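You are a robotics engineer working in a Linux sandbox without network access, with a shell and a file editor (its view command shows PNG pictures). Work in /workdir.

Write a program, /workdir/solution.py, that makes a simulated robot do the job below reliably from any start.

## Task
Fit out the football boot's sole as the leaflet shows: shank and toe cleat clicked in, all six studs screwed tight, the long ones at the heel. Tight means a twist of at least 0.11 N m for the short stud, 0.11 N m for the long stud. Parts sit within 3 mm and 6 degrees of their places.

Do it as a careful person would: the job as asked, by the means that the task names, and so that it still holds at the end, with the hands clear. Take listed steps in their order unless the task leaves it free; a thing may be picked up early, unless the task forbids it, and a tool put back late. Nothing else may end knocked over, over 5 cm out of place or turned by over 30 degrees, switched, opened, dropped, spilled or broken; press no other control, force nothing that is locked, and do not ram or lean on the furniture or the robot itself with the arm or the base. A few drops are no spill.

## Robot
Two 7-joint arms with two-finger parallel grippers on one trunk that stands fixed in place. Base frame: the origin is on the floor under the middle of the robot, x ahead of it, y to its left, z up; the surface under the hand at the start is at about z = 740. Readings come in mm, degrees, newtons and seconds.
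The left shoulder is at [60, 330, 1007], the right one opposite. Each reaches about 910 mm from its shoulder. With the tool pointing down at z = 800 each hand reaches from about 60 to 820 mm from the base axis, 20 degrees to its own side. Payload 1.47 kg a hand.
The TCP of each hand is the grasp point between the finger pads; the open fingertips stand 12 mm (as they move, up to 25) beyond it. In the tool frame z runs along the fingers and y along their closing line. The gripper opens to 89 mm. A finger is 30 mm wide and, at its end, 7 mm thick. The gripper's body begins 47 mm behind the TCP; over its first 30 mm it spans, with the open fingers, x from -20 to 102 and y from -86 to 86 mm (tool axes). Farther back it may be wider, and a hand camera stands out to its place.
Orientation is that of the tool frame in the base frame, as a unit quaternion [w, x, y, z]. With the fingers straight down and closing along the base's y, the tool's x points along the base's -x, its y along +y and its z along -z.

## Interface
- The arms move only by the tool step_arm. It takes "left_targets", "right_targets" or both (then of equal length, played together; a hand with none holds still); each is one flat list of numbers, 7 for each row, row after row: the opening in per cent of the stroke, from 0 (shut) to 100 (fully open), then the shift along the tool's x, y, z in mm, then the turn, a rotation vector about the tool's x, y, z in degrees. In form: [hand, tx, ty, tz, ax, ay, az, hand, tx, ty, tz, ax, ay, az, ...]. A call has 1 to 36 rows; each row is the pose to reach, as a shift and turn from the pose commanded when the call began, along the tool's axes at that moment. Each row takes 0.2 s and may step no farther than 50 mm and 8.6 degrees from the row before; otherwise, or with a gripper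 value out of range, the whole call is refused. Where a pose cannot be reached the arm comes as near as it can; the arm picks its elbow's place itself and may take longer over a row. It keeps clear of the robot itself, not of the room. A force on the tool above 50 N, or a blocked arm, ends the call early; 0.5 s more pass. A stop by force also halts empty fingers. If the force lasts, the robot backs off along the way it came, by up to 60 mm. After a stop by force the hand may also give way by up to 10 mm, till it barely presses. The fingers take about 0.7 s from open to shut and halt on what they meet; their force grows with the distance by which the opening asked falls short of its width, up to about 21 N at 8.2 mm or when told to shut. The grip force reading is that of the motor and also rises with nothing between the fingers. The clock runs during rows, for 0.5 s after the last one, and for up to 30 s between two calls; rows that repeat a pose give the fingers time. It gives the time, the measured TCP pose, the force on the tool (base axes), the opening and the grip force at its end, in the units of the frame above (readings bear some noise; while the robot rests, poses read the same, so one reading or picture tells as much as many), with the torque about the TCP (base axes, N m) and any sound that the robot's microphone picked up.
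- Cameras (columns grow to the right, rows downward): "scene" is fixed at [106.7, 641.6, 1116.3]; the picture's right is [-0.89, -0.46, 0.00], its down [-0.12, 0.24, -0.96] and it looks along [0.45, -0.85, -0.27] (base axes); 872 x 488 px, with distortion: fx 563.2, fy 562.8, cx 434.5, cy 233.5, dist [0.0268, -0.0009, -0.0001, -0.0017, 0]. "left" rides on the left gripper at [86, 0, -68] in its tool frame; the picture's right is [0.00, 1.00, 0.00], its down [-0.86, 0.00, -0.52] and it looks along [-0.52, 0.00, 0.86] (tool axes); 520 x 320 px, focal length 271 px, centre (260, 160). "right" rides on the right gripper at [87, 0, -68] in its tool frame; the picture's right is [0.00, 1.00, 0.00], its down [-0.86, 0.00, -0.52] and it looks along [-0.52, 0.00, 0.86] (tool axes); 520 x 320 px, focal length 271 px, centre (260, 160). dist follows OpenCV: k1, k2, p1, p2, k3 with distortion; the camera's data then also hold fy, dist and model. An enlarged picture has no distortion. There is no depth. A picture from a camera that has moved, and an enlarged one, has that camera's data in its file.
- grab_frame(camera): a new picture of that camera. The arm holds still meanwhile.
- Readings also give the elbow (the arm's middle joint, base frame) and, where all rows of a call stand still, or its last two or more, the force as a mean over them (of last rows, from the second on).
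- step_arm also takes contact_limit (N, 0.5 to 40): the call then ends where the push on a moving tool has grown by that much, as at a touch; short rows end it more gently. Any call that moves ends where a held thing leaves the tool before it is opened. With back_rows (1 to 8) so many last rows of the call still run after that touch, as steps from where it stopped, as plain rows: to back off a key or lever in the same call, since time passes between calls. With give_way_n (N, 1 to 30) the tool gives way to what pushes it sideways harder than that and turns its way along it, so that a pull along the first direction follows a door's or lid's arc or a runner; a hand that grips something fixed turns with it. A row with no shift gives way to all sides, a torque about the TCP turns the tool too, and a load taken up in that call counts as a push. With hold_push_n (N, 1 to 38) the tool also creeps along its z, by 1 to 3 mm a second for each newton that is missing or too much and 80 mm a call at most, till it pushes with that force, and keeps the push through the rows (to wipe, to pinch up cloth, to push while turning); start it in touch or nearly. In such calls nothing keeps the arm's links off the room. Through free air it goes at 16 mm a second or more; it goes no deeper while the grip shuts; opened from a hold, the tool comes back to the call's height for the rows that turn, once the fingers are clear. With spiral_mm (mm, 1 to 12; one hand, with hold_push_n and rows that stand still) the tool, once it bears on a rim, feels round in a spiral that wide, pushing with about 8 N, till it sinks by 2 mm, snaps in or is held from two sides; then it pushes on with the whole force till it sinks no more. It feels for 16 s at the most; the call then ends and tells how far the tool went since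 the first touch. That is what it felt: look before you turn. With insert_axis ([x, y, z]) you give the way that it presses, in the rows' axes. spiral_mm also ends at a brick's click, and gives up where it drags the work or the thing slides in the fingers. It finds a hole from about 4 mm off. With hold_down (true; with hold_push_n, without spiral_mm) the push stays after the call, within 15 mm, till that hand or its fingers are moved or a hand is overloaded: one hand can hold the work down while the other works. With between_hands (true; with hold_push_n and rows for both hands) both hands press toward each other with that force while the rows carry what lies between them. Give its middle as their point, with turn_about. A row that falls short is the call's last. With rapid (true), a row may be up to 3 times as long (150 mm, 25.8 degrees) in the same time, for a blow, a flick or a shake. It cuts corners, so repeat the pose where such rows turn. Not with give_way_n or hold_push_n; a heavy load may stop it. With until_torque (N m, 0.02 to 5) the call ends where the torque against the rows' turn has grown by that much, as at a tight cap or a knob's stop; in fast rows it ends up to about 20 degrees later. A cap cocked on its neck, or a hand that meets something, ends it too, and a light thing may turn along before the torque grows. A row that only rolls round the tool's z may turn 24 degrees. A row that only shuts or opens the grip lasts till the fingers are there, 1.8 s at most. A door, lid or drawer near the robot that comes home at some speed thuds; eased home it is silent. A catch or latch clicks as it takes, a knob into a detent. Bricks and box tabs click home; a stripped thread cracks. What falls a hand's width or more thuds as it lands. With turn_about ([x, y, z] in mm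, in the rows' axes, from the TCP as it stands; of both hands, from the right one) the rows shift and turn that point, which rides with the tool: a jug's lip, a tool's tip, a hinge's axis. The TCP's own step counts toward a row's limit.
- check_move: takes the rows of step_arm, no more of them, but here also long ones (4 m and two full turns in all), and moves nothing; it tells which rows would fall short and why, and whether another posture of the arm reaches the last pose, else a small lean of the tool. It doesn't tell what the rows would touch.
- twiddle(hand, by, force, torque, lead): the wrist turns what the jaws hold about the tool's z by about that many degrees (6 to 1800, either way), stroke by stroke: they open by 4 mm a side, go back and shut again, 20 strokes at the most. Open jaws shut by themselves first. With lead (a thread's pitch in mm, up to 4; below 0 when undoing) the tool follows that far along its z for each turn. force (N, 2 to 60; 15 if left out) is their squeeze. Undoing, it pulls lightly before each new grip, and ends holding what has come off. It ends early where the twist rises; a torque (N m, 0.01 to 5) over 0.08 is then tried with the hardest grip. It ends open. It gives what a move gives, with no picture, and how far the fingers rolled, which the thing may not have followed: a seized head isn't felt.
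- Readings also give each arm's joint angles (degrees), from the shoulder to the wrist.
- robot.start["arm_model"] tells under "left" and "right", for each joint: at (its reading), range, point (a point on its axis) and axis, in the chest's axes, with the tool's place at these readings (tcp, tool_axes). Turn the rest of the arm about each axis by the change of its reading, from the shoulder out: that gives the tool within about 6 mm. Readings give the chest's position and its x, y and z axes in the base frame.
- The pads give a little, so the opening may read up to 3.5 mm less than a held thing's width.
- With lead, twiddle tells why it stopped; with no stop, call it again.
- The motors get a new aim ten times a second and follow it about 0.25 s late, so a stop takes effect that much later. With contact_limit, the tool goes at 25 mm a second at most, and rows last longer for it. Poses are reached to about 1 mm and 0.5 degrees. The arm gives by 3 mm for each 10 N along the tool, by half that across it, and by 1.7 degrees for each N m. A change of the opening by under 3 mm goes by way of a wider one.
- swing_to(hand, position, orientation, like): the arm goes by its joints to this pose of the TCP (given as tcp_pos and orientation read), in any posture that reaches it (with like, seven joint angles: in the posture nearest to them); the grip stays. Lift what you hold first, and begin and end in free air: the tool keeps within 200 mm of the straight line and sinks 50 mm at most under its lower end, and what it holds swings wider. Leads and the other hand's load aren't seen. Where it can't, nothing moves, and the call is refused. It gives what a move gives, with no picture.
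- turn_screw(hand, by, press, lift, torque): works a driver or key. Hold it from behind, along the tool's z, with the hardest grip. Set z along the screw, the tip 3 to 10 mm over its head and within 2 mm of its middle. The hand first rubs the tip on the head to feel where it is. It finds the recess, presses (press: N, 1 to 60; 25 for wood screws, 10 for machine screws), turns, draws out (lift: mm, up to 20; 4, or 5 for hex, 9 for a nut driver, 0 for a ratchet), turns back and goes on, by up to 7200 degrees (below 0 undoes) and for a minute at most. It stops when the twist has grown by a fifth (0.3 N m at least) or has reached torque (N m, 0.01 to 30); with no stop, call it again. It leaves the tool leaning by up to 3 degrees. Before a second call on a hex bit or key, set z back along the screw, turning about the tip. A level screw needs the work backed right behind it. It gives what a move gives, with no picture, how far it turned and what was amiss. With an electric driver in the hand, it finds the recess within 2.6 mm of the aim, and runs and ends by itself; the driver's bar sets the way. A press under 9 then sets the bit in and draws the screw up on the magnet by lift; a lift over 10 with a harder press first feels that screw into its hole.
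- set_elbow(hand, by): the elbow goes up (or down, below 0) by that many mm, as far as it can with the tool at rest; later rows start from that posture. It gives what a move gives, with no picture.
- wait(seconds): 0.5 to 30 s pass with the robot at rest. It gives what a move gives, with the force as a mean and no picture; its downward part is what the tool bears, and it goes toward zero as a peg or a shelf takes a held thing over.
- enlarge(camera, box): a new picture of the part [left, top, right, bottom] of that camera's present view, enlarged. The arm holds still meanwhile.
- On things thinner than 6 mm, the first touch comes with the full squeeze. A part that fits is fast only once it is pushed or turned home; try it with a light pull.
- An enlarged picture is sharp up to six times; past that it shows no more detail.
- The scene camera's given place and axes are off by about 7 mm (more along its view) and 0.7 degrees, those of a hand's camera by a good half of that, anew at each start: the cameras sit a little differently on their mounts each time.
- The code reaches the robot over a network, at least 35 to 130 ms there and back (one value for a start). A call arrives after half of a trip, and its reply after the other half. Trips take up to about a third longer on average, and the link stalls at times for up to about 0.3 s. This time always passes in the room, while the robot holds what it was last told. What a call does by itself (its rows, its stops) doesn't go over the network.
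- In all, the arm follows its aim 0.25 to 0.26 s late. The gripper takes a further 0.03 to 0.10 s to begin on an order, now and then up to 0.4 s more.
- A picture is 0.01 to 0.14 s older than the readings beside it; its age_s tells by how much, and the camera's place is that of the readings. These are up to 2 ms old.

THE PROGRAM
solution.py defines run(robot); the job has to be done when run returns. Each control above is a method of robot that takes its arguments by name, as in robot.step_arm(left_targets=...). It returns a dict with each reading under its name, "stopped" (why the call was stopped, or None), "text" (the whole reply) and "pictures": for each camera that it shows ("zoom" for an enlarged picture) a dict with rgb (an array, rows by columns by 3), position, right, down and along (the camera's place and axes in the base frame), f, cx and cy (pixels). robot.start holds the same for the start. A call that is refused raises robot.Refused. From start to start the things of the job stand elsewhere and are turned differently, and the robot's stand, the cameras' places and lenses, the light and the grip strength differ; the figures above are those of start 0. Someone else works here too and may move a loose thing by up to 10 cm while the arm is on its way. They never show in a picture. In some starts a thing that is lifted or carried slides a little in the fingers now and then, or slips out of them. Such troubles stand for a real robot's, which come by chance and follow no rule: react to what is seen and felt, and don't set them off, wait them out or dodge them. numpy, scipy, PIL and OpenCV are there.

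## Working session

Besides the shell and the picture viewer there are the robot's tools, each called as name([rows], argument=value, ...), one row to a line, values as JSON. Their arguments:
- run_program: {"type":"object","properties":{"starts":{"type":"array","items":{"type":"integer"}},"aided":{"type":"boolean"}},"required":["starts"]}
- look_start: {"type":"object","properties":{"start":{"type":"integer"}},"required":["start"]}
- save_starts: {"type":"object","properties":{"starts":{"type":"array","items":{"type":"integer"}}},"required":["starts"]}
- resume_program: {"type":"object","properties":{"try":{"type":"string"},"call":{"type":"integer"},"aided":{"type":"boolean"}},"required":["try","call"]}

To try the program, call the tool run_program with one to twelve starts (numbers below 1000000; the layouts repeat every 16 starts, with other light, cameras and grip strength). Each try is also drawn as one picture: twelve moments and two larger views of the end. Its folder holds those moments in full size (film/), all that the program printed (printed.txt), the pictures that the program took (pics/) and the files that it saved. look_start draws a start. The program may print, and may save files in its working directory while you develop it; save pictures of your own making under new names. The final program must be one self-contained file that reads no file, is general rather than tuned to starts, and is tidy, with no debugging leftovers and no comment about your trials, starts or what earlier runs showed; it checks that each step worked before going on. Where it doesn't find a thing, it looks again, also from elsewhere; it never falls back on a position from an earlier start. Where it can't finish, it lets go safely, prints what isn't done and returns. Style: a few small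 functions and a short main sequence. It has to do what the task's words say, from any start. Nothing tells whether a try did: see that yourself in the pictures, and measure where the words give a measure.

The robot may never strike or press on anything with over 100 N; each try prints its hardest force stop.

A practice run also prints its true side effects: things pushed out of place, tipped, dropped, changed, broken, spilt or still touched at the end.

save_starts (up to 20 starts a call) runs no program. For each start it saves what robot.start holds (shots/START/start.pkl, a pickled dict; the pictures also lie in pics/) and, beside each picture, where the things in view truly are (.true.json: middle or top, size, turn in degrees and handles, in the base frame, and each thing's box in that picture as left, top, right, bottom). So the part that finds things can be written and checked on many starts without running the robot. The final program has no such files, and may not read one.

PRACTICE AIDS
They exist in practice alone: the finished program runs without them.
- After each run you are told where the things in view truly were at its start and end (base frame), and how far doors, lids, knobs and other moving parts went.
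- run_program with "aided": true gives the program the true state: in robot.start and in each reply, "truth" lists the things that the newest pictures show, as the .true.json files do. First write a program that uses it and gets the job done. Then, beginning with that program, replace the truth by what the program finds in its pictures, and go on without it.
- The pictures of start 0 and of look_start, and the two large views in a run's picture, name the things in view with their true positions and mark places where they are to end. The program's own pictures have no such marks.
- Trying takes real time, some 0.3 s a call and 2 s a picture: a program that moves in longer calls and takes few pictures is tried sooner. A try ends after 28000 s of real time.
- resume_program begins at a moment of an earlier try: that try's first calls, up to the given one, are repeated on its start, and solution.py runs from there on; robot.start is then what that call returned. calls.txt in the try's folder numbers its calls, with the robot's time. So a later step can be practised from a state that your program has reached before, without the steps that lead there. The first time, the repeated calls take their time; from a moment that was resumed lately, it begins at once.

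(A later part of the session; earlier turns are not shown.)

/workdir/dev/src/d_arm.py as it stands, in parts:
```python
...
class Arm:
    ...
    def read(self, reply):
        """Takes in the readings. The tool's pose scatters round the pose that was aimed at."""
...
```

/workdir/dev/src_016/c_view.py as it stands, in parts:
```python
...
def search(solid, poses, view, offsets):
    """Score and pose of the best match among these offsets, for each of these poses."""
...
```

```bash
cd /workdir; cat dev/src/g_* dev/src/h_*
```

```text
# ---------------------------------------------------------------- choosing how to move a part

PITCHES = (0, -10, 10, -20, 20, -30, 30, -39, 39)


@dataclass
class Move:
    """An arm takes a part at the tool pose grasp, and puts it at the pose target."""
    arm: Arm
    part: Part
    grasp: np.ndarray
    width: float
    opening: float
    target: np.ndarray
    cost: float

    @property
    def held(self):
        return inverse(self.grasp) @ self.part.pose

    @property
    def release(self):
        return self.target @ inverse(self.held)


def crowding(obstacles, tool, width, opening):
    """What it costs to have the gripper this near to things as it shuts or opens; inf if it would touch them."""
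    points, room = gripper_skin(round(width), round(opening)), np.inf
    for planes in obstacles:
        room = min(room, (planes @ tool @ points).max(0).min())
        if room < 1.2:
            return np.inf
    return max(4 - room, 0)


def square_frames(part):
    """Poses at the part's middle whose y axes are the lines along which fingers shut squarely on it."""
    if part.tilt < 20:
        return [part.pose @ turn(Z * yaw) for yaw in range(0, 360, part.kind.period)]
    return [shift(place(part.pose)) @ turn(Z * (heading(part.pose[:3, 0]) + yaw)) for yaw in (90, 270)]


def any_frames(part):
    """The same, and others that turn the part in the fingers, lean farther or sideways, or take it by one end."""
    for yaw in range(0, 360, 15):
        if part.kind.screws or yaw % 90 in (0, 15, 75):
            frame = square_frames(part)[0] @ turn(Z * yaw)
            end = apply(inverse(frame), part.corners)[:, 0].max() - 14
            for along, roll, pitch in itertools.product((0, -end, end) if end > 5 else (0,), (0, -8, 8, -16, 16), (0, -15, 15)):
                yield frame @ shift(X * along) @ turn(X * roll) @ turn(Y * pitch)


def grasps(bench, arms, part, frames):
    """Cost, arm, tool pose and width of the ways to shut the fingers on the part, cheapest first."""
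    options = []
    for frame, pitch, arm in itertools.product(frames, PITCHES, arms):
        across = apply(inverse(frame), part.corners)[:, 1]
        width = np.ptp(across)
        middle = frame @ turn(Y * (180 + pitch)) @ shift([0, across.min() + width / 2, -fingertip(width)])
        cost = (arm.strain(middle) + abs(frame[2, 1]) * 10 + norm(place(frame) - place(part.pose)) / 8
                + 0.5 * (not near(arm.tool, middle, 120, 15))
                + 3 * sum(near(middle, tried, 25, 14) for tried in bench.tried_grasps))
        if cost < np.inf:
            options += [(cost + abs(aside) / 8 + abs(depth - 3.5) / 6 + 1.5 * (depth < 3), arm, middle @ shift([aside, 0, depth]), width)
                        for aside in (0, -4, 4, -8, 8, -11, 11) for depth in (2, 3, 4.5, 6, 7.5)]
    return sorted(options, key=first)


def best_move(bench, arms, part, frames, targets, surcharge=lambda target: 0):
    """The cheapest way to take the part and put it at one of the targets, or None."""
    obstacles, best, tries = bench.obstacles(part), None, 0
    for cost, arm, grasp, width in grasps(bench, arms, part, frames):
        if best and (cost > best.cost or tries > 40):
            break
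        if crowding(obstacles, grasp, width, width + 7) == np.inf:
            continue
        extra, opening = min((crowding(obstacles, grasp, width, width + margin) + 8 / margin, width + margin) for margin in (14, 7))
        tries += bool(best)
        tools = [target @ inverse(part.pose) @ grasp for target in targets]
        for strain, index in sorted((arm.strain(tool), index) for index, tool in enumerate(tools)):
            total = cost + extra + strain
            if total >= (best.cost if best else np.inf):
                break
            total += crowding(obstacles, tools[index], width, width + 5)
            if total < (best.cost if best else np.inf):
                total += surcharge(index)
            if total < (best.cost if best else np.inf):
                best = Move(arm, part, grasp, width, opening, targets[index], total)
    return best


def direct_move(bench, arms, part, goal):
    """A move straight to the part's place on the sole, or None."""
    if part.tilt < 60:
        turns = range(0, 360, 30 if part.kind.screws else 180)
        return best_move(bench, arms, part, square_frames(part), [goal @ turn(Z * yaw) for yaw in turns])


def relay_move(bench, arms, part, goal, frames, tilt, drop=0):
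    """A move to an open spot, where the part is let go at this tilt and this far over the table; or None."""
    kind, side = part.kind, 1 if part.pose[2, 1] > 0 else -1
    targets = [kind.resting(spot + Z * drop, yaw, side * tilt)
               for spot in bench.open_spots(arms, place(part.pose)) for yaw in range(0, 360, 30)]

    @lru_cache
    def cost_from_there(index):
        if tilt > (60 if kind.screws else 20):
            return 0
        onward = direct_move(bench, arms, Part(kind, targets[index]), goal)
        return onward.cost if onward else 30

    return best_move(bench, arms, part, frames, targets, cost_from_there)


def raising_move(bench, arms, part, goal):
    """A move that brings a fallen part nearer to upright, or None."""
    if part.tilt > 60:
        tilt = 112 if part.tilt > 130 else 41 if part.kind.screws else 24
        moves = (relay_move(bench, arms, part, goal, square_frames(part), tilt, drop) for drop in (0, 6, 12))
        return next(filter(None, moves), None)


def clearing_move(bench, arms, part, goal):
    """A move out of a tight place with whatever grip can be had there, or None."""
    return relay_move(bench, arms, part, goal, any_frames(part), part.tilt)
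# ---------------------------------------------------------------- handling the parts

ATTEMPTS = 16


def plan(bench, arms, kind, goal):
    """The cheapest move that brings a part of this kind to the goal, or else nearer to that. The sole is cleared first."""
    parts = [part for part in bench.loose_ones(kind) if part.pose[2, 3] > bench.level + SOLE] or bench.loose_ones(kind)
    for planner in (direct_move, raising_move, clearing_move):
        moves = list(filter(None, (planner(bench, arms, part, goal) for part in parts)))
        if moves:
            return min(moves, key=lambda move: move.cost)
    bench.loose = [part for part in bench.loose if part.kind is not kind]
    raise Failed(f"the fingers cannot get at the {kind.name}")


def look_for(bench, arm, kind, pose):
    """Notes how the part that should be about at this pose lies now, looking from other sides if need be."""
    for roll in (None, 0, 90, -90):
        with suppress(Failed):
            if roll is not None:
                arm.aim(place(pose), roll, 200)
            part = identify(bench, arm, [kind], place(pose), 15)
            if part:
                bench.note(part)
                return part
    raise Failed(f"the {kind.name} is not where it was expected")


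def approach(bench, arms, kind, goal):
    """Brings a hand over a part, and returns a move that rests on a fresh look by that hand."""
    move = plan(bench, arms, kind, goal)
    for _ in range(4):
        arm, hover = move.arm, backed(move.grasp, HOVER)
        arm.travel(hover, move.opening)
        bench.loose.remove(move.part)
        part = look_for(bench, arm, kind, move.part.pose)
        move = plan(bench, arms, kind, goal)
        if move.part is part and move.arm is arm and near(hover, backed(move.grasp, HOVER), 20, 15):
            return move
    raise Failed(f"the looks at the {kind.name} disagree")


def pick_up(bench, move):
    """Takes the part and lifts it, gently at first in case it is fast."""
    arm = move.arm
    arm.travel(backed(move.grasp, HOVER), move.opening)
    arm.settle(backed(move.grasp, 24))
    bench.loose.remove(move.part)
    bench.tried_grasps.append(move.grasp)
    if arm.feel(move.grasp, 4, 3):
        raise Failed(f"the fingers met something over the {move.part.kind.name}")
    arm.aimed = move.grasp
    arm.grip(0)
    arm.last_grasp = move.grasp = move.grasp @ shift(place(inverse(move.grasp) @ arm.tool) * [1, 0, 1])
    narrowest = min(move.width, np.ptp(move.part.kind.corners[:, 1]))
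    if not narrowest - 3.5 < arm.gap < move.width + 3.5 or arm.feel(backed(arm.aimed, 12), 15, 3):
        arm.grip(move.opening)
        raise Failed(f"the {move.part.kind.name} did not come up")
    arm.rise(HOVER - 12, 15)


def pose_in_hand(move):
    """How the part sits in the fingers now: it may have slid, tipped or rolled between the pads."""
    arm, kind = move.arm, move.part.kind
    if not arm.holds_something():
        raise Failed(f"the {kind.name} slipped out")
    rolled = turn(Z * 30 * (kind.screws and abs(arm.gap - move.width) > 1.6))
    pose, (x, y, z) = arm.tool @ move.held @ rolled, arm.tool[:3, :3].T
    view = arm.close_up_round(place(pose), kind.radius + 12)
    poses = [nudged(pose, np.r_[z * depth, y * pitch]) for depth in range(-9, 10, 3) for pitch in range(-24, 25, 8)]
    freedoms = np.array([np.r_[x, 0, 0, 0], np.r_[z, 0, 0, 0], np.r_[0, 0, 0, 4 * y]])
    score, seen = best_fit(kind.solid, poses, view, np.arange(-12, 13)[:, None] * x, freedoms)
    across = norm(view.pixels(place(seen)) - view.pixels(place(pose))) / view.pixels_per_mm(place(pose))
    slid = across > 2.2 or norm(rotvec(seen @ inverse(pose))) > (8 if kind.screws else 4)
    return inverse(arm.tool) @ seen @ inverse(rolled) if score > FAIR_MATCH and slid else move.held


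def lower(arm, tool, force):
    """Creeps down to this pose of the tool, or a little past it, until something bears."""
    arm.settle(shift(Z * 12) @ tool)
    arm.feel(shift(Z * -8) @ tool, force, 1)


def let_go(arm):
    arm.grip(arm.gap + 5)
    arm.rise(HOVER, 15)


def put_down(arm, tool):
    arm.travel(shift(Z * 22) @ tool, 0)
    lower(arm, tool, 3)
    let_go(arm)


def put_in(bench, move):
    """Sets the held part on the sole, and feels it into place unless it has plainly gone home."""
    arm, kind = move.arm, move.part.kind
    arm.travel(shift(Z * 22) @ move.release, 0)
    tool = move.target @ inverse(pose_in_hand(move))
    cost = arm.strain(tool) + crowding(bench.obstacles(move.part), shift(Z) @ tool, move.width, move.width + 5)
    if cost == np.inf and not near(tool, move.release, 3, 4):
        raise Failed(f"the {kind.name} has moved too far in the fingers")
    lower(arm, tool, 6)
    home = arm.heard("snap") if kind.clicks else not kind.screws and arm.tool[2, 3] < tool[2, 3] + 2.5
    if not home and arm.holds_something():
        arm.follow([arm.aimed] * 3, hold_push_n=14 if kind.clicks else 10, spiral_mm=4, insert_axis=(-arm.tool[2, :3]).tolist())
        home = not kind.clicks or arm.heard("snap") or arm.tool[2, 3] < tool[2, 3] + 0.5
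    let_go(arm)
    if not home:
        raise Failed(f"the {kind.name} did not go in")


def on_the_sole(arm, kind, *places):
    """The part that a close look shows at one of these poses, or None."""
    view = arm.close_up_round(place(places[0]), kind.radius + 10)
    for pose in places:
        poses = [pose @ turn(Z * yaw) for yaw in (range(0, 60, 8) if kind.screws else (-4, 0, 4))]
        score, seen = best_fit(kind.solid, poses, view, grid(6), ON_THE_LEVEL)
        if score > GOOD_MATCH and norm(place(seen) - place(pose)) < 1.6:
            return Part(kind, shift(place(pose) - place(seen)) @ seen, score)


def bring(bench, arms, kind, goal):
    """Moves a part once. Returns it if it is then at the goal, and None if it was put down to be taken anew."""
    move = approach(bench, arms, kind, goal)
    pick_up(bench, move)
    if norm(place(move.target) - place(goal)) > 1:
        put_down(move.arm, move.release)
        look_for(bench, move.arm, kind, move.target)
        return None
    put_in(bench, move)
    part = on_the_sole(move.arm, kind, goal)
    if not part:
        raise Failed(f"the {kind.name} does not sit in its place")
    return part


def tighten(arms, stud, home):
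    """Screws a stud down, and tells whether it came to withstand the torque."""
    def grasp_at(yaw):
        return shift(place(home) + Z * (0.8 + fingertip(17))) @ pointing_down(yaw)

    grasps_round = [(arm, grasp_at(heading(stud.pose[:3, 0]) + yaw)) for arm in arms for yaw in range(0, 360, 60)]
    arm, tool = min(grasps_round, key=lambda grasp: grasp[0].strain(grasp[1]) + 3 * grasp[0].parked)
    arm.travel(backed(tool, HOVER), 26)
    turned = stops = 0
    for _ in range(6):
        arm.settle(tool)
        stopped = arm.read(arm.call("twiddle", hand=arm.side, by=540, lead=PITCH, torque=TIGHT))
        if stopped and "rose to the torque" not in stopped:
            arm.grip(32)
            raise Failed(f"the fingers lost the {stud.kind.name}")
        turned, stops = turned + arm.reply["fingers rolled"], stops + 1 if stopped else 0
        tool = grasp_at(lean_and_yaw(arm.tool)[1])
        if stops > (turned < LEAST_TURN):
            break
    arm.rise(HOVER, 15)
    if stops and turned < LEAST_TURN and not on_the_sole(arm, stud.kind, home):
        raise Failed(f"the {stud.kind.name} jammed before it was down")
    if stops:
        stud.pose = shift(place(home)) @ turn(Z * lean_and_yaw(tool)[1])
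    return stops > 0


def stand_back(arms):
    """Puts back what a hand still holds and takes both arms aside. Returns where the work was broken off."""
    arm = min(arms, key=lambda arm: arm.parked)
    if arm.holds_something():
        arm.park()
        with suppress(Failed):
            put_down(arm, arm.last_grasp)
    broken_off = place(arm.tool)
    for arm in arms:
        arm.park()
    return broken_off


def already_there(bench, arms, kind, home, goal):
    """The part if a look shows it in its place after all. One that is askew there, or has to click, is noted as loose."""
    arm = min(arms, key=lambda arm: norm(place(goal) - arm.shoulder))
    with suppress(Failed):
        arm.aim(place(goal), 0, 170)
        part = on_the_sole(arm, kind, goal, home)
        if part and not kind.clicks:
            return part
        part = part or identify(bench, arm, [kind], place(goal), 12)
        if part:
            bench.note(part)
    return None


def do_step(bench, arms, kind, spot, yaw):
    """Fits one part and returns it, looking and trying anew after each mishap."""
    home = bench.boot @ shift(spot + Z * kind.grip_height) @ turn(Z * yaw)
    goal = shift(Z * (STUD_SET - STUD_HOME) * kind.screws) @ home
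    part, last_seen, bench.tried_grasps = None, place(goal), []
    for _ in range(ATTEMPTS):
        if not part and kind in bench.missing() and not hunt(bench, arms, kind, last_seen):
            raise Failed(f"no {kind.name} was found")
        try:
            part = part or bring(bench, arms, kind, goal)
            if part and (not kind.screws or tighten(arms, part, home)):
                return part
            if part:
                bench.note(part)
            part = None
        except Failed as trouble:
            print(f"Trying again: {trouble}.")
            last_seen = stand_back(arms)
            part = already_there(bench, arms, kind, home, goal)
    raise Failed(f"the {kind.name} could not be fitted")


def popped_out(bench, arms):
    """The steps to do again because their parts were heard to pop out during a later one."""
    clicked = [part for part in bench.fitted if part.kind.clicks]
    popped = {min(clicked, key=lambda part: norm(place(part.pose) - spot)) for arm in arms for spot in arm.pops}
    popped.discard(bench.fitted[-1])
    for arm in arms:
        arm.pops.clear()
    for part in popped:
        bench.fitted.remove(part)
        bench.note(part)
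    return [step for step in STEPS if step[0] in [part.kind for part in popped]]


def run(robot):
    arms = left, right = Arm(robot, "left"), Arm(robot, "right")
    left.other, right.other = right, left
    to_do = STEPS
    try:
        bench = Bench(calibrate(arms, find_boot(arms)))
        survey(bench, arms)
        while to_do:
            bench.fitted.append(do_step(bench, arms, *to_do[0]))
            to_do = popped_out(bench, arms) + to_do[1:]
    except Failed as trouble:
        print(f"Stopped, as {trouble}. Not done: {', '.join(kind.name for kind, *_ in to_do)}.")
    stand_back(arms)
```

```bash
cd /workdir; cat dev/dev_suffix.py; cat dev/sm.py; cat dev/lg.sh; cat dev/sub.py; cat dev/t40.py; cat dev/t42.py; cat dev/v.py; ls runs
```

```text
# ======== dev only
import pickle, time, json, traceback, os
np.set_printoptions(precision=1, suppress=True, linewidth=200)
LOG = open('log.txt', 'w'); ST = dict(n=0, truth=[], clock=0, pic=None, t0=time.time(), views={})
def L(*a): print(f"[{ST['n']} {ST['clock']:.0f}s]", *a, file=LOG, flush=True)
def pp(p): return f"{place(p)} y{heading(p[:3,0]):.0f} t{tilt_of(p[:3,2]):.0f}"
def tr(kind, point):
    T = [t for t in ST['truth'] if kind.name in t['name']]
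    if not T: return ''
    t = min(T, key=lambda t: norm(np.array(t['centre']) - point))
    return f"| true {t['centre']} y{t['yaw']:.0f} t{t['tilt']:.0f}"
_call = Arm.call
def call(self, control, **k):
    ST['n'] += 1
    try: r = _call(self, control, **k)
    except Failed as e: L('REFUSED', str(e)[:300]); raise
    ST['clock'] = r.get('clock', ST['clock'])
    if r.get('pictures'): ST['truth'] = r.get('truth', [])
    extra = [l[:230] for l in r['text'].split('\n') if control not in ('enlarge', 'grab_frame', 'set_elbow') and not l.startswith(('left_', 'right_', 'clock', 'chest', 'left joints', 'right joints', 'stops so'))]
    if extra: L('   ', self.side, control, {a: b for a, b in k.items() if 'targets' not in a and a != 'insert_axis'}, r[self.side + '_tcp_pos'], 'F', r[self.side + '_force'], 'gap', r[self.side + '_finger_gap'], extra)
    return r
Arm.call = call
_cu = Arm.close_up
def keep(v, arm):
    v.n = ST['n']; ST['pic'] = v
    cv2.imwrite(f'v{v.n}.png', v.rgb[..., ::-1])
    pickle.dump(dict(f=v.focal, cx=v.centre[0], cy=v.centre[1], tool=v.tool, mount=v.mount, gap=arm.gap, side=arm.side, truth=ST['truth'], tint=arm.table_tint), open(f'v{v.n}.pkl', 'wb'))
    return v
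Arm.close_up = lambda self, points: keep(_cu(self, points), self)
_pic = Arm.picture
Arm.picture = lambda self: keep(_pic(self), self)
_bf = best_fit
def best_fit(*a):
    r = _bf(*a); ST.setdefault('fits', []).append(r); return r
def wrap(name, after):
    f = globals()[name]
    def g(*a, **k):
        ST['fits'] = []; t = time.process_time()
        try: r = f(*a, **k)
        except Failed as e:
            if not hasattr(e, 'told'): L(name, 'FAILED:', e)
            e.told = 1; raise
        try: after(r, time.process_time() - t, *a, **k)
        except Exception: traceback.print_exc(file=LOG)
        return r
    globals()[name] = g
def rec(tag, **k): pickle.dump(k, open(f"{tag}{ST['n']}.pkl", 'wb'))
def a_cal(r, t, arms, rough): L('boot', pp(r), [(place(inverse(CAMERA_MOUNT) @ a.mount), rotvec(inverse(CAMERA_MOUNT) @ a.mount)) for a in arms]); rec('boot', boot=r)
def a_id(r, t, bench, arm, kinds, point, span):
    L('  identify', [k.name for k in kinds] if not r else '', point, f'-> {r.kind.name} {r.score:.2f} {pp(r.pose)} {tr(r.kind, place(r.pose))}' if r else f"-> none best {max([f[0] for f in ST['fits']] or [0]):.2f} {tr(kinds[0], point)}", f'{t:.0f}s')
    rec('id', kinds=[k.name for k in kinds], point=point, span=span, found=r and (r.kind.name, r.pose, r.score))
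def a_plan(m, t, bench, arms, kind, goal):
    tl = m.target @ inverse(m.held); h = place(m.held)
    L(f'  plan {kind.name} at {pp(m.part.pose)} {m.arm.side} cost {m.cost:.1f} tilt {tilt_of(-m.grasp[:3,2]):.0f}->{tilt_of(-tl[:3,2]):.0f} roll {m.arm.wrist_angles(m.grasp).round()}->{m.arm.wrist_angles(tl).round()} side {-h[0]:.0f} depth {fingertip(m.width)-h[2]:.1f} w {m.width:.1f}/{m.opening:.0f} to {pp(m.target)} {t:.0f}s')
def a_hand(r, t, move):
    arm, kind, held = move.arm, move.part.kind, move.held
    s, seen = ST['fits'][-1]; d = inverse(arm.tool) @ seen
    L(f"  in hand {kind.name} score {s:.2f} slide {place(d) - place(held)} pitch {rotvec(d @ inverse(held))[1]:.1f} gap {arm.gap} used {not np.allclose(r, held)} expected {pp(arm.tool @ held)} {tr(kind, place(seen))}")
    rec('hand', kind=kind.name, held=held, seen=d); ST['tool'] = move.target @ inverse(r)
def a_sole(r, t, arm, kind, *places):
    s, seen = ST['fits'][-1]; pose = places[len(ST['fits']) - 1]
    L(f"  on sole {kind.name} {bool(r)} score {s:.2f} off {place(seen) - place(pose)} yaw {rotvec(seen @ inverse(pose))[2]:.1f} {tr(kind, place(seen))}"); rec('sole', kind=kind.name, pose=pose, seen=seen)
def a_survey(r, t, bench, arms):
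    L('survey missing', [k.name for k in bench.missing()], 'leaflet', bool(bench.leaflet)); cv2.imwrite('bare.png', bench.bare.astype(np.uint8) * 255)
wrap('calibrate', a_cal); wrap('identify', a_id); wrap('plan', a_plan); wrap('pose_in_hand', a_hand); wrap('on_the_sole', a_sole); wrap('survey', a_survey)
wrap('lower', lambda r, t, arm, tool, force: L(f'  lowered, off {place(arm.tool) - place(tool)}'))
for _n in ('put_in', 'put_down', 'tighten', 'approach'): wrap(_n, lambda *a: None)
wrap('pick_up', lambda r, t, bench, move: L(f'  picked gap {move.arm.gap} of {move.width:.1f}'))
wrap('hunt', lambda r, t, *a: L('  hunt', r))
wrap('do_step', lambda r, t, bench, arms, kind, spot, yaw: L('DONE', kind.name, f"real {time.time() - ST['t0']:.0f}"))

_travel = Arm.travel
def travel(self, goal, opening):
    try: _travel(self, goal, opening)
    finally: print(ST['n'], self.side, place(self.tool), 'tilt %.0f' % tilt_of(-self.tool[:3, 2]), np.round(self.reply[self.side + '_joint angles']), np.round(self.reply[self.side + '_elbow']), file=JL, flush=True)
JL = open('joints.txt', 'w'); Arm.travel = travel
import sys,re,glob,numpy as np
# compact summary of runs: python3 sm.py 013 [starts]
for d in sorted(glob.glob(f'/workdir/runs/{sys.argv[1]}_start*'),key=lambda d:int(d.split('start')[-1])):
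    s=d.split('start')[-1]
    if sys.argv[2:] and s not in sys.argv[2:]: continue
    L=open(d+'/log.txt').read().split('\n'); out=[]; done=0
    for l in L:
        n=l[1:].split(' ')[0]
        if 'DONE' in l: done+=1
        elif 'FAILED' in l and 'do_step' not in l: out.append(f"{n} {l.split('] ',1)[1][:130]}")
        elif 'in hand' in l and ('used True' in l or float(re.search(r'score (\S+)',l)[1])<0.38): out.append(f"{n} "+re.sub(r'\s+',' ',l.split('in hand')[1]).replace('.0,',',')[:170])
        elif 'on sole' in l and ('False' in l): out.append(f"{n} {l.split('] ',1)[1][:130].strip()}")
        elif 'reach' in l or 'REFUSED' in l: out.append(f"{n} {l[-150:]}")
        elif 'survey missing' in l and '[] leaflet True' not in l: out.append(l[:120])
        elif 'spiral' in l:
            m=re.search(r'first touch: (\[.*?\])',l); w=np.array(eval(m[1])) if m else np.zeros(3)
            if np.abs(w).max()>2.2 or 'sank' not in l: out.append(f"{n} spiral {w} {l[l.find('hand):')+6:][:70]}")
        elif "stopped" in l and 'step_arm' in l and 'changed by as much' not in l: out.append(f"{n} {l[l.find('stopped'):][:150]}")
        elif 'heard' in l and 'snap' not in l: out.append(f"{n} {l[l.find('heard'):][:40]}")
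    print(f'== {s}: done {done}/11, {L[-2:][0][:14]}'); 
    for o in out[:14]: print('   ',o)
    if len(out)>14: print('    ...',len(out))
#!/bin/bash
# lg.sh run start from to
awk -v a=$3 -v b=$4 '{n=substr($1,2)+0; if(n>=a&&n<=b) print}' /workdir/runs/$1_start$2/log.txt | sed -e "s/the force on the tool changed by as much as was asked.*got/CONTACT/; s/stopped in row//; s/the commanded pose is now the measured one//; s/'hand': '[a-z]*', //; s/, 'lead': 0.8, 'torque': 0.15//; s/step_arm//; s/\.0,/,/g; s/\.0\]/]/g; s/  */ /g; s/the twist at the wrist rose to the torque asked for/TORQUE/; s/it sank and bears again, or is held from two sides/SANK/; s/the [a-z]* tool went since the first touch://; s/'hold_push_n': 10, 'spiral_mm': 4/spiral/" | cut -c1-${5:-230}
def sub(f,a,b):
    s=open(f).read(); assert s.count(a)==1,(f,a,s.count(a))
    open(f,'w').write(s.replace(a,b))
def between(f,a,b,new):
    s=open(f).read(); i=s.index(a); j=s.index(b,i) if b else len(s)
    open(f,'w').write(s[:i]+new+s[j:])
from t23 import *
RUNS={**{s:f'/workdir/runs/013_start{s}' for s in (0,1,2,6,9,10,12)},**{s:f'/workdir/runs/016_start{s}' for s in (3,4,5,7,8,11,13,14,15)}}
def world(s):
    d=RUNS[s]; r,arms,b=setup(s); b=Bench(rboot(d)); b.bare=cv2.imread(d+'/bare.png',0)>0; b.find_leaflet()
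    last=[int(l[1:].split()[0]) for l in open(d+'/log.txt') if 'survey missing' in l][0]
    for n,rec in recs(d,'id'):
        if n<=last and rec['found']: b.note(Part(KN[rec['found'][0]],rec['found'][1]))
    for a in arms: a.tool=a.aimed=a.parking
    return arms,b
def goals(b):
    for k,xyz,yaw in STEPS:
        home=b.boot@shift(xyz+Z*k.grip_height)@turn(Z*yaw); yield k,home,shift(Z*(STUD_SET-STUD_HOME)*k.screws)@home
def chain(b,arms,part,goal):
    out=[]; k=part.kind; b.loose.append(part)
    for n in range(6):
        for pl in PLANNERS:
            m=pl(b,arms,part,goal)
            if m: break
        b.loose.remove(part)
        if not m: return out+[None]
        out.append((pl.__name__[:3],m))
        if pl is direct_move: return out
        part=Part(k,k.resting(np.array([*place(m.target)[:2],b.level]),heading(m.target[:3,0]),min(k.tilts,key=lambda x:abs(x-tilt_of(m.target[:3,2]))))); b.loose.append(part)
    b.loose.remove(part); return out+[None]
PLANNERS=[globals()[n] for n in ('direct_move','raising_move','clearing_move','shoving_move') if n in globals()]
def show(c): return ' '.join('NONE' if x is None else f"{x[0]}:{x[1].arm.side[0]}{x[1].cost:.1f}t{tilt_of(-x[1].grasp[:3,2]):.0f}>{tilt_of(-x[1].release[:3,2]):.0f}" for x in c)
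if __name__=='__main__':
  for s in map(int,sys.argv[1:]):
    arms,b=world(s); print('layout',s,len(b.loose),bool(b.leaflet),flush=True)
    for k,home,goal in goals(b):
        if not b.loose_ones(k): print('  missing',k.name); continue
        part=b.loose_ones(k)[0]; b.loose.remove(part); t0=time.time(); c=chain(b,arms,part,goal)
        if c[-1] is None or len(c)>1 or c[0][1].cost>6: print(f'  {k.name} t{part.tilt:.0f} {place(part.pose).round()}',show(c),f'{time.time()-t0:.0f}s',flush=True)
        b.fitted.append(Part(k,home))
# Monte Carlo: is there any collision-free grasp of a part pushed by ~75 mm?
from t40 import *
def any_grasp(b,arms,part):
    obs=b.obstacles(part)
    for name,frames in (('square',square_frames(part)),('any',any_frames(part))):
        for fr in frames:
            for cost,arm,g,w in grasps(b,arms,part,[fr]):
                if crowding(obs,g,w,w+7)<np.inf: return name
    return None
out=[]
for s in map(int,sys.argv[2:]):
    rng=np.random.default_rng(s); arms,b=world(s)
    for k,home,goal in goals(b):
        part=b.loose_ones(k)[0]; b.loose.remove(part)
        solid=[column(body)@inverse(b.boot) for body in (STAND,RACK)]+b.leaflet+[column(p.corners,heading(p.pose[:3,0])) for p in b.loose]
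        for n in range(int(sys.argv[1])):
            tilt=rng.choice(k.tilts[1:]) if k.screws and rng.random()<0.4 else 0
            yaw=heading(part.pose[:3,0])+rng.normal()*15 if not k.screws else rng.uniform(0,360)
            a=rng.uniform(0,2*np.pi); d=np.array([np.cos(a),np.sin(a),0]); ok=None
            for dist in range(int(rng.uniform(50,95)),0,-3):
                q=Part(k,k.resting(np.array([*part.pose[:2,3],b.level])+d*dist,yaw,tilt))
                pts=np.vstack([q.corners,place(q.pose)])
                if all(outside(p,pts).min()>0.5 for p in solid): ok=q; break
            if not ok: continue
            t0=time.time(); r=any_grasp(b,arms,ok); out.append((s,k.name,r,ok.pose))
            if not r: print('NONE',s,k.name,place(ok.pose).round(),'rel',(place(ok.pose)-place(b.boot))[:2].round(),'yaw %.0f tilt %.0f'%(yaw,tilt),'%.0fs'%(time.time()-t0),flush=True)
        b.fitted.append(Part(k,home))
    pickle.dump(out,open(f'mc{sys.argv[2]}.pkl','wb'))
print(len(out),{r:sum(o[2]==r for o in out) for r in ('square','any',None)})
from u import *
import glob as _g, time
for _f in sorted(_g.glob('/workdir/dev/src/*.py')): exec(compile(open(_f).read(),_f,'exec'))
M0=CAMERA_MOUNT
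def load(f,mount=None,gap=89):
    d=pickle.load(open(f,'rb')); T=np.eye(4); T[:3,:3]=d['R']; T[:3,3]=d['pos']
    return View(d['zoom'],T,M0 if mount is None else mount,d.get('gap',gap))
def draw(view,solid,pose,im=None,col=(0,255,0),k=1):
    if im is None: im=cv2.resize(view.rgb[...,::-1],None,fx=k,fy=k,interpolation=cv2.INTER_CUBIC)
    P,T,L=visible_edges(solid,pose,view)
    a=(view.pixels(apply(pose,P-T*L[:,None]/4))+.5)*k-.5; b=(view.pixels(apply(pose,P+T*L[:,None]/4))+.5)*k-.5
    for p,q in zip(a,b): cv2.line(im,tuple((p*16).astype(int)),tuple((q*16).astype(int)),col,1,cv2.LINE_AA,4)
    return im
def dataset(s):
    d=f'/workdir/runs/009_start{s}'; M,B=pickle.load(open(d+'/cal.pkl','rb')); T=pickle.load(open(d+'/truth.pkl','rb'))
    return d,M,B@shift(-Z*136),T['things']
import os,re as _re
def rview(d,n):
    m=pickle.load(open(f'{d}/v{n}.pkl','rb')); m['rgb']=cv2.imread(f'{d}/v{n}.png')[...,::-1].copy()
    v=View(m,m['tool'],m['mount'],m['gap']); v.meta=m; return v
def recs(d,tag):
    for f in sorted(glob.glob(f'{d}/{tag}[0-9]*.pkl'),key=lambda f:int(_re.findall(r'(\d+)\.pkl',f)[0])):
        yield int(_re.findall(r'(\d+)\.pkl',f)[0]),pickle.load(open(f,'rb'))
KN={k.name:k for k in KINDS}
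def rboot(d): return next(recs(d,'boot'))[1]['boot']
001_start0
003_start0
004_start0
004_start8
005_start8
006_start8
007_start8
008_start8
009_start12
009_start13
009_start14
009_start15
009_start3
009_start4
009_start5
009_start7
010_start0
010_start1
010_start2
010_start8
011_start1
011_start10
011_start2
011_start6
011_start8
011_start9
012_start9
013_start0
013_start1
013_start10
013_start11
013_start12
013_start2
013_start3
013_start4
013_start5
013_start6
013_start7
013_start9
014_start2
015_start7
016_start11
016_start13
016_start14
016_start15
016_start17
016_start18
016_start28
016_start3
016_start4
016_start5
016_start7
016_start8
017_start11
017_start13
017_start19
017_start22
017_start23
017_start24
017_start26
017_start27
017_start3
017_start32
017_start37
017_start8
018_start11
```

View /workdir/m1.png

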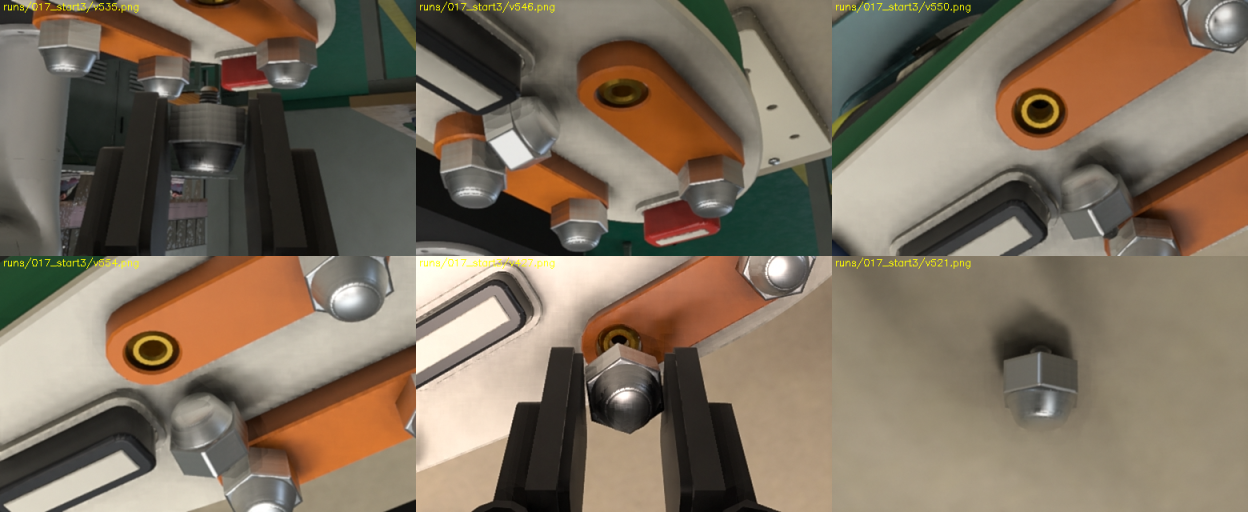

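```bash
cd /workdir; dev/lg.sh 017 3 505 600 260; cat runs/017_start3/printed.txt
```

```text
[513 1464s] left {'contact_limit': 3} [329.6, -30.9, 772.2] F [-0.4, -0.3, -0.2] gap 19.5 [" 13 (left hand): CONTACT"]
[513 1464s] lowered, off [ 1.1 -2.1 -0.7]
[516 1467s] identify [333. -21. 749.1] -> short stud 0.59 [333.4 -24.5 749.2] y150 t39 | true [334, -24, 749] y23 t38 1s
[516 1467s] plan short stud at [333.4 -24.5 749.2] y150 t39 left cost 5.2 tilt 0->39 roll [ -0. 30. -69.]->[41. 69. 57.] side -8 depth 3.0 w 19.4/33 to [517.5 2.9 889.6] y-30 t0 1s
[521 1479s] identify [333.4 -24.5 749.2] -> short stud 0.54 [333.4 -24.5 749.2] y149 t39 | true [334, -24, 749] y23 t38 1s
[521 1479s] plan short stud at [333.4 -24.5 749.2] y149 t39 left cost 4.7 tilt 0->39 roll [ -0. 30. -69.]->[41. 69. 57.] side -8 depth 3.0 w 19.4/33 to [517.5 2.9 889.6] y-30 t0 1s
[530 1494s] picked gap 19.6 of 19.4
[535 1503s] in hand short stud score 0.46 slide [ 1.8 0. -2.3] pitch -4.1 gap 19.6 used False expected [517. 4.6 913.2] y-30 t0 | true [517, 4, 913] y-149 t3
[540 1511s] left {'contact_limit': 6} [521.9, 10.1, 910.1] F [0.7, 0.3, -0.7] gap 19.2 [" 14 (left hand): CONTACT"]
[540 1511s] lowered, off [-0.1 -0.5 -0.1]
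[541 1528s] left {spiral} [521.3, 11.9, 909.1] F [16.9, -8.4, 5.8] gap 17.3 [' [-0.5, 1.3, -0.9]']
[546 1534s] on sole short stud False score 0.17 off [4.5 6. 0. ] yaw -3.0 | true [487, 6, 882] y103 t102
[550 1543s] on sole short stud False score 0.32 off [ 6.3 -2.9 0. ] yaw 44.4 | true [487, 6, 882] y103 t102
[551 1543s] identify ['short stud'] [517.5 2.9 889.6] -> none best 0.45 | true [487, 6, 882] y103 t102 5s
[554 1550s] identify [501.8 -2.3 881.5] -> short stud 0.53 [486.6 7. 881.8] y81 t101 | true [487, 6, 882] y103 t102 4s
[554 1550s] hunt True
[554 1550s] plan FAILED: the fingers cannot get at the short stud
[558 1589s] on sole short stud False score 0.33 off [ 6.3 -2.7 0. ] yaw 43.0 | true [487, 6, 882] y103 t102
[559 1589s] identify ['short stud'] [517.5 2.9 889.6] -> none best 0.47 | true [487, 6, 882] y103 t102 6s
[576 1625s] identify ['short stud'] [483.5 122.6 881.5] -> none best 0.23 | true [487, 6, 882] y103 t102 4s
[583 1643s] identify ['short stud'] [780.7 27. 748.5] -> none best 0.36 | true [517, -45, 885] y134 t0 1s
[586 1649s] identify ['short stud'] [ 496.8 -304. 748.5] -> none best 0.23 | true [517, -45, 885] y134 t0 3s
[589 1655s] identify ['short stud'] [ 464.2 -155.1 748.5] -> none best 0.26 | true [469, -45, 885] y-78 t0 3s
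[590 1655s] identify ['short stud'] [243.5 -80.5 748.5] -> none best 0.19 | true [469, -45, 885] y-78 t0 1s
[599 1674s] identify ['short stud'] [ 501.8 -304.5 748.5] -> none best 0.20 | true [517, -45, 885] y134 t0 3s
Trying again: the right arm fell short.
Trying again: the short stud does not sit in its place.
Trying again: the fingers cannot get at the short stud.
Trying again: the fingers cannot get at the short stud.
Stopped, as no short stud was found. Not done: short stud, long stud, long stud.
```

```bash
cd /workdir; cat > dev/t50.py <<'E'
import re,glob,numpy as np,sys
for d in sorted(sum([glob.glob(f'/workdir/runs/{r}_start*') for r in sys.argv[1:]],[])):
    L=open(d+'/log.txt').read().split('\n'); pl=''; low=''
    for i,l in enumerate(L):
        if '  plan ' in l: pl=l
        if 'lowered' in l: low=l; g0=re.search(r'gap (\S+)',L[i-1])
        if 'spiral_mm' in l:
            F=np.array(eval(re.search(r'F (\[.*?\])',l)[1])); gap=re.search(r'gap (\S+)',l)[1]
            nxt=[x for x in L[i+1:i+4] if 'on sole' in x or 'FAILED' in x]
            kind=re.search(r'plan (.*?) at',pl)[1]; tilt=re.search(r'tilt (\S+)',pl)[1]
            ok=nxt and 'True' in nxt[0]
            if np.hypot(*F[:2])>7 or not ok or 'sank' not in l:
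                m=re.search(r'first touch: (\[.*?\])',l)
                print(d[-11:],l.split()[0],kind[:7],tilt,'low',low.split('off')[1],'F',F,'gap',g0 and g0[1],gap,'sank' if 'sank' in l else '-',m and m[1],'OK' if ok else 'BAD')
E
python3 dev/t50.py 016 017
```

```text
016_start13 [219 heel br 0->0 low  [1.  0.6 2.8] F [ 2.8 -5.9  6.2] gap 21.4 20.8 - [-1.6, 0.3, -0.5] OK
016_start13 [342 short s 0->0 low  [-0.4  0.3  0.2] F [-0.7 -0.4  7.7] gap 16.9 17.1 - [-0.6, -0.6, -2.2] OK
016_start13 [415 short s 0->39 low  [-2.9  3.1 -0.7] F [ 0.4 -1.6  7.2] gap 19.9 17.5 - [-0.8, -3.7, -0.8] OK
016_start14 [405 short s 0->0 low  [-0.3  0.   0.2] F [-0.4 -1.5  9. ] gap 16.9 16.9 - [-0.4, -0.4, -2.4] OK
016_start15 [463 short s 10->29 low  [-0.1  0.2 -0.1] F [ 0.4 -0.3  7.3] gap 19.7 17.3 - [-1.5, -2.8, -0.4] OK
016_start17 [157 forefoo 0->0 low  [-0.7 -0.4  4.7] F [ 6.5 -9.9 10.1] gap 20.5 20.5 - [0.6, 0.1, -0.1] OK
016_start17 [237 short s 0->0 low  [ 0.7  0.3 -0.6] F [-0.1  1.6  5.5] gap 17.0 17.0 - [0.1, 0.3, -1.2] OK
016_start17 [483 long st 0->0 low  [-0.2 -0.9  0.1] F [  5.2 -12.5   9. ] gap 16.8 16.8 - [0.0, 0.0, -1.4] OK
016_start28 [91 shank 0->0 low  [-0.8 -0.2  2.5] F [-0.6 -0.9  1.1] gap 16.1 16.1 sank [1.1, 1.3, -1.0] BAD
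016_start28 [214 heel br 0->0 low  [-0.3  0.3  3.9] F [ 3.5 -2.6  3.9] gap 20.5 20.5 - [-1.1, 0.6, -0.6] OK
016_start28 [435 long st 0->0 low  [ 0.2  0.2 -0.4] F [2.8 1.  6.1] gap 16.9 16.9 - [-0.5, -0.4, -1.8] OK
/016_start3 [215 heel br 0->0 low  [ 0.6 -0.2  2.9] F [-14.3   8.2  13.2] gap 20.9 20.9 - [-0.2, 0.8, -0.6] OK
/016_start5 [407 short s 0->39 low  [ 0.4 -0.6  1.9] F [8.7 5.7 6. ] gap 19.6 16.9 - [-1.1, 2.5, -0.8] OK
/016_start5 [458 long st 0->0 low  [ 0.2 -0.   2.4] F [-0.9 -0.8  7.2] gap 17.0 17.0 - [-0.2, 0.1, -2.2] OK
/016_start7 [119 toe cle 20->20 low  [-0.1  0.5  1. ] F [ 0.1 -1.   1. ] gap 12.0 12.0 sank [-1.7, 0.6, 0.5] BAD
/016_start8 [231 short s 0->0 low  [0.2 0.8 0.3] F [-1.4 -0.9 10.4] gap 16.9 16.9 - [0.8, -3.0, -0.3] BAD
/016_start8 [291 short s 2->0 low  [0.1 0.4 1.9] F [4.8 5.6 7.8] gap 17.0 17.0 - [-1.6, -3.0, -1.1] BAD
/016_start8 [327 short s 0->0 low  [0.6 1.5 8.7] F [1.7 0.7 6.8] gap 16.8 16.8 - [-2.2, 0.8, 0.5] BAD
/016_start8 [362 short s 30->30 low  [ 2.  -0.6 10. ] F [-1.3 -5.4  7.1] gap 17.0 17.0 - [4.9, 2.6, -0.2] BAD
/016_start8 [400 short s 0->0 low  [ 3.3 -0.2 12.3] F [ 0.3 -0.3  7.3] gap 16.8 16.8 - [0.2, -0.5, 0.4] BAD
017_start11 [303 short s 10->10 low  [ 0.1 -0.1  0.2] F [-7.1 -3.9 12.6] gap 16.8 16.8 - [1.0, 0.9, -2.6] OK
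017_start13 [481 long st 10->10 low  [0.4 0.  0.5] F [ 5.8 -0.5  4.7] gap 16.9 16.9 - [-0.6, 0.0, -1.4] OK
017_start13 [555 long st 20->19 low  [0.8 0.4 0.1] F [-3.2  4.7 13. ] gap 19.5 19.1 - [0.3, -0.3, -2.4] OK
017_start19 [410 short s 20->19 low  [-0.8  1.4 -0.3] F [-0.6 -4.8  6.2] gap 19.1 16.6 - [-1.8, 2.3, -1.3] OK
017_start19 [520 short s 20->19 low  [ 0.1 -0.1  0.9] F [1.5 0.9 6.2] gap 19.6 19.6 - [-0.3, 0.5, -1.5] OK
017_start22 [187 heel br 0->0 low  [0.3 0.2 2.6] F [18.3  6.7  3.2] gap 20.6 21.3 - [-2.1, 0.8, -0.4] OK
017_start23 [144 forefoo 0->0 low  [ 1.  -0.3  5.5] F [-3.6 -5.2  9.1] gap 20.9 20.9 - [-0.8, 0.7, -0.2] OK
017_start23 [290 short s 0->0 low  [-0.4 -0.   0. ] F [ 4.8 -7.6  7.3] gap 17.2 16.8 - [-0.4, 0.0, -1.3] OK
017_start24 [393 short s 30->30 low  [ 0.5 -0.3  0. ] F [-5.2  4.9 12.9] gap 16.8 17.0 - [-0.6, 0.1, -1.4] OK
/017_start3 [138 forefoo 0->0 low  [1.  0.2 4.5] F [-3.1  1.8 12.7] gap 20.8 20.8 - [-1.6, -0.1, -0.7] OK
/017_start3 [433 short s 20->19 low  [-0.3  0.1 -0.3] F [12.5 12.8  4.4] gap 19.6 19.6 - [-0.9, -0.3, -2.0] OK
/017_start3 [541 short s 0->39 low  [-0.1 -0.5 -0.1] F [16.9 -8.4  5.8] gap 19.2 17.3 - [-0.5, 1.3, -0.9] BAD
017_start32 [341 short s 10->10 low  [0.7 0.5 0. ] F [  4.1 -10.7   8.3] gap 16.9 16.9 - [-0.5, 0.2, -1.5] OK
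017_start37 [484 long st 0->39 low  [-0.3  0.7 -1.1] F [4.4 3.1 6.7] gap 17.1 17.0 - [6.0, -1.0, -2.3] OK
/017_start8 [306 short s 30->30 low  [ 0.6 -0.5 -0.1] F [-10.7  -4.9   7.8] gap 17.3 16.6 - [-0.2, 0.2, -1.3] OK
```

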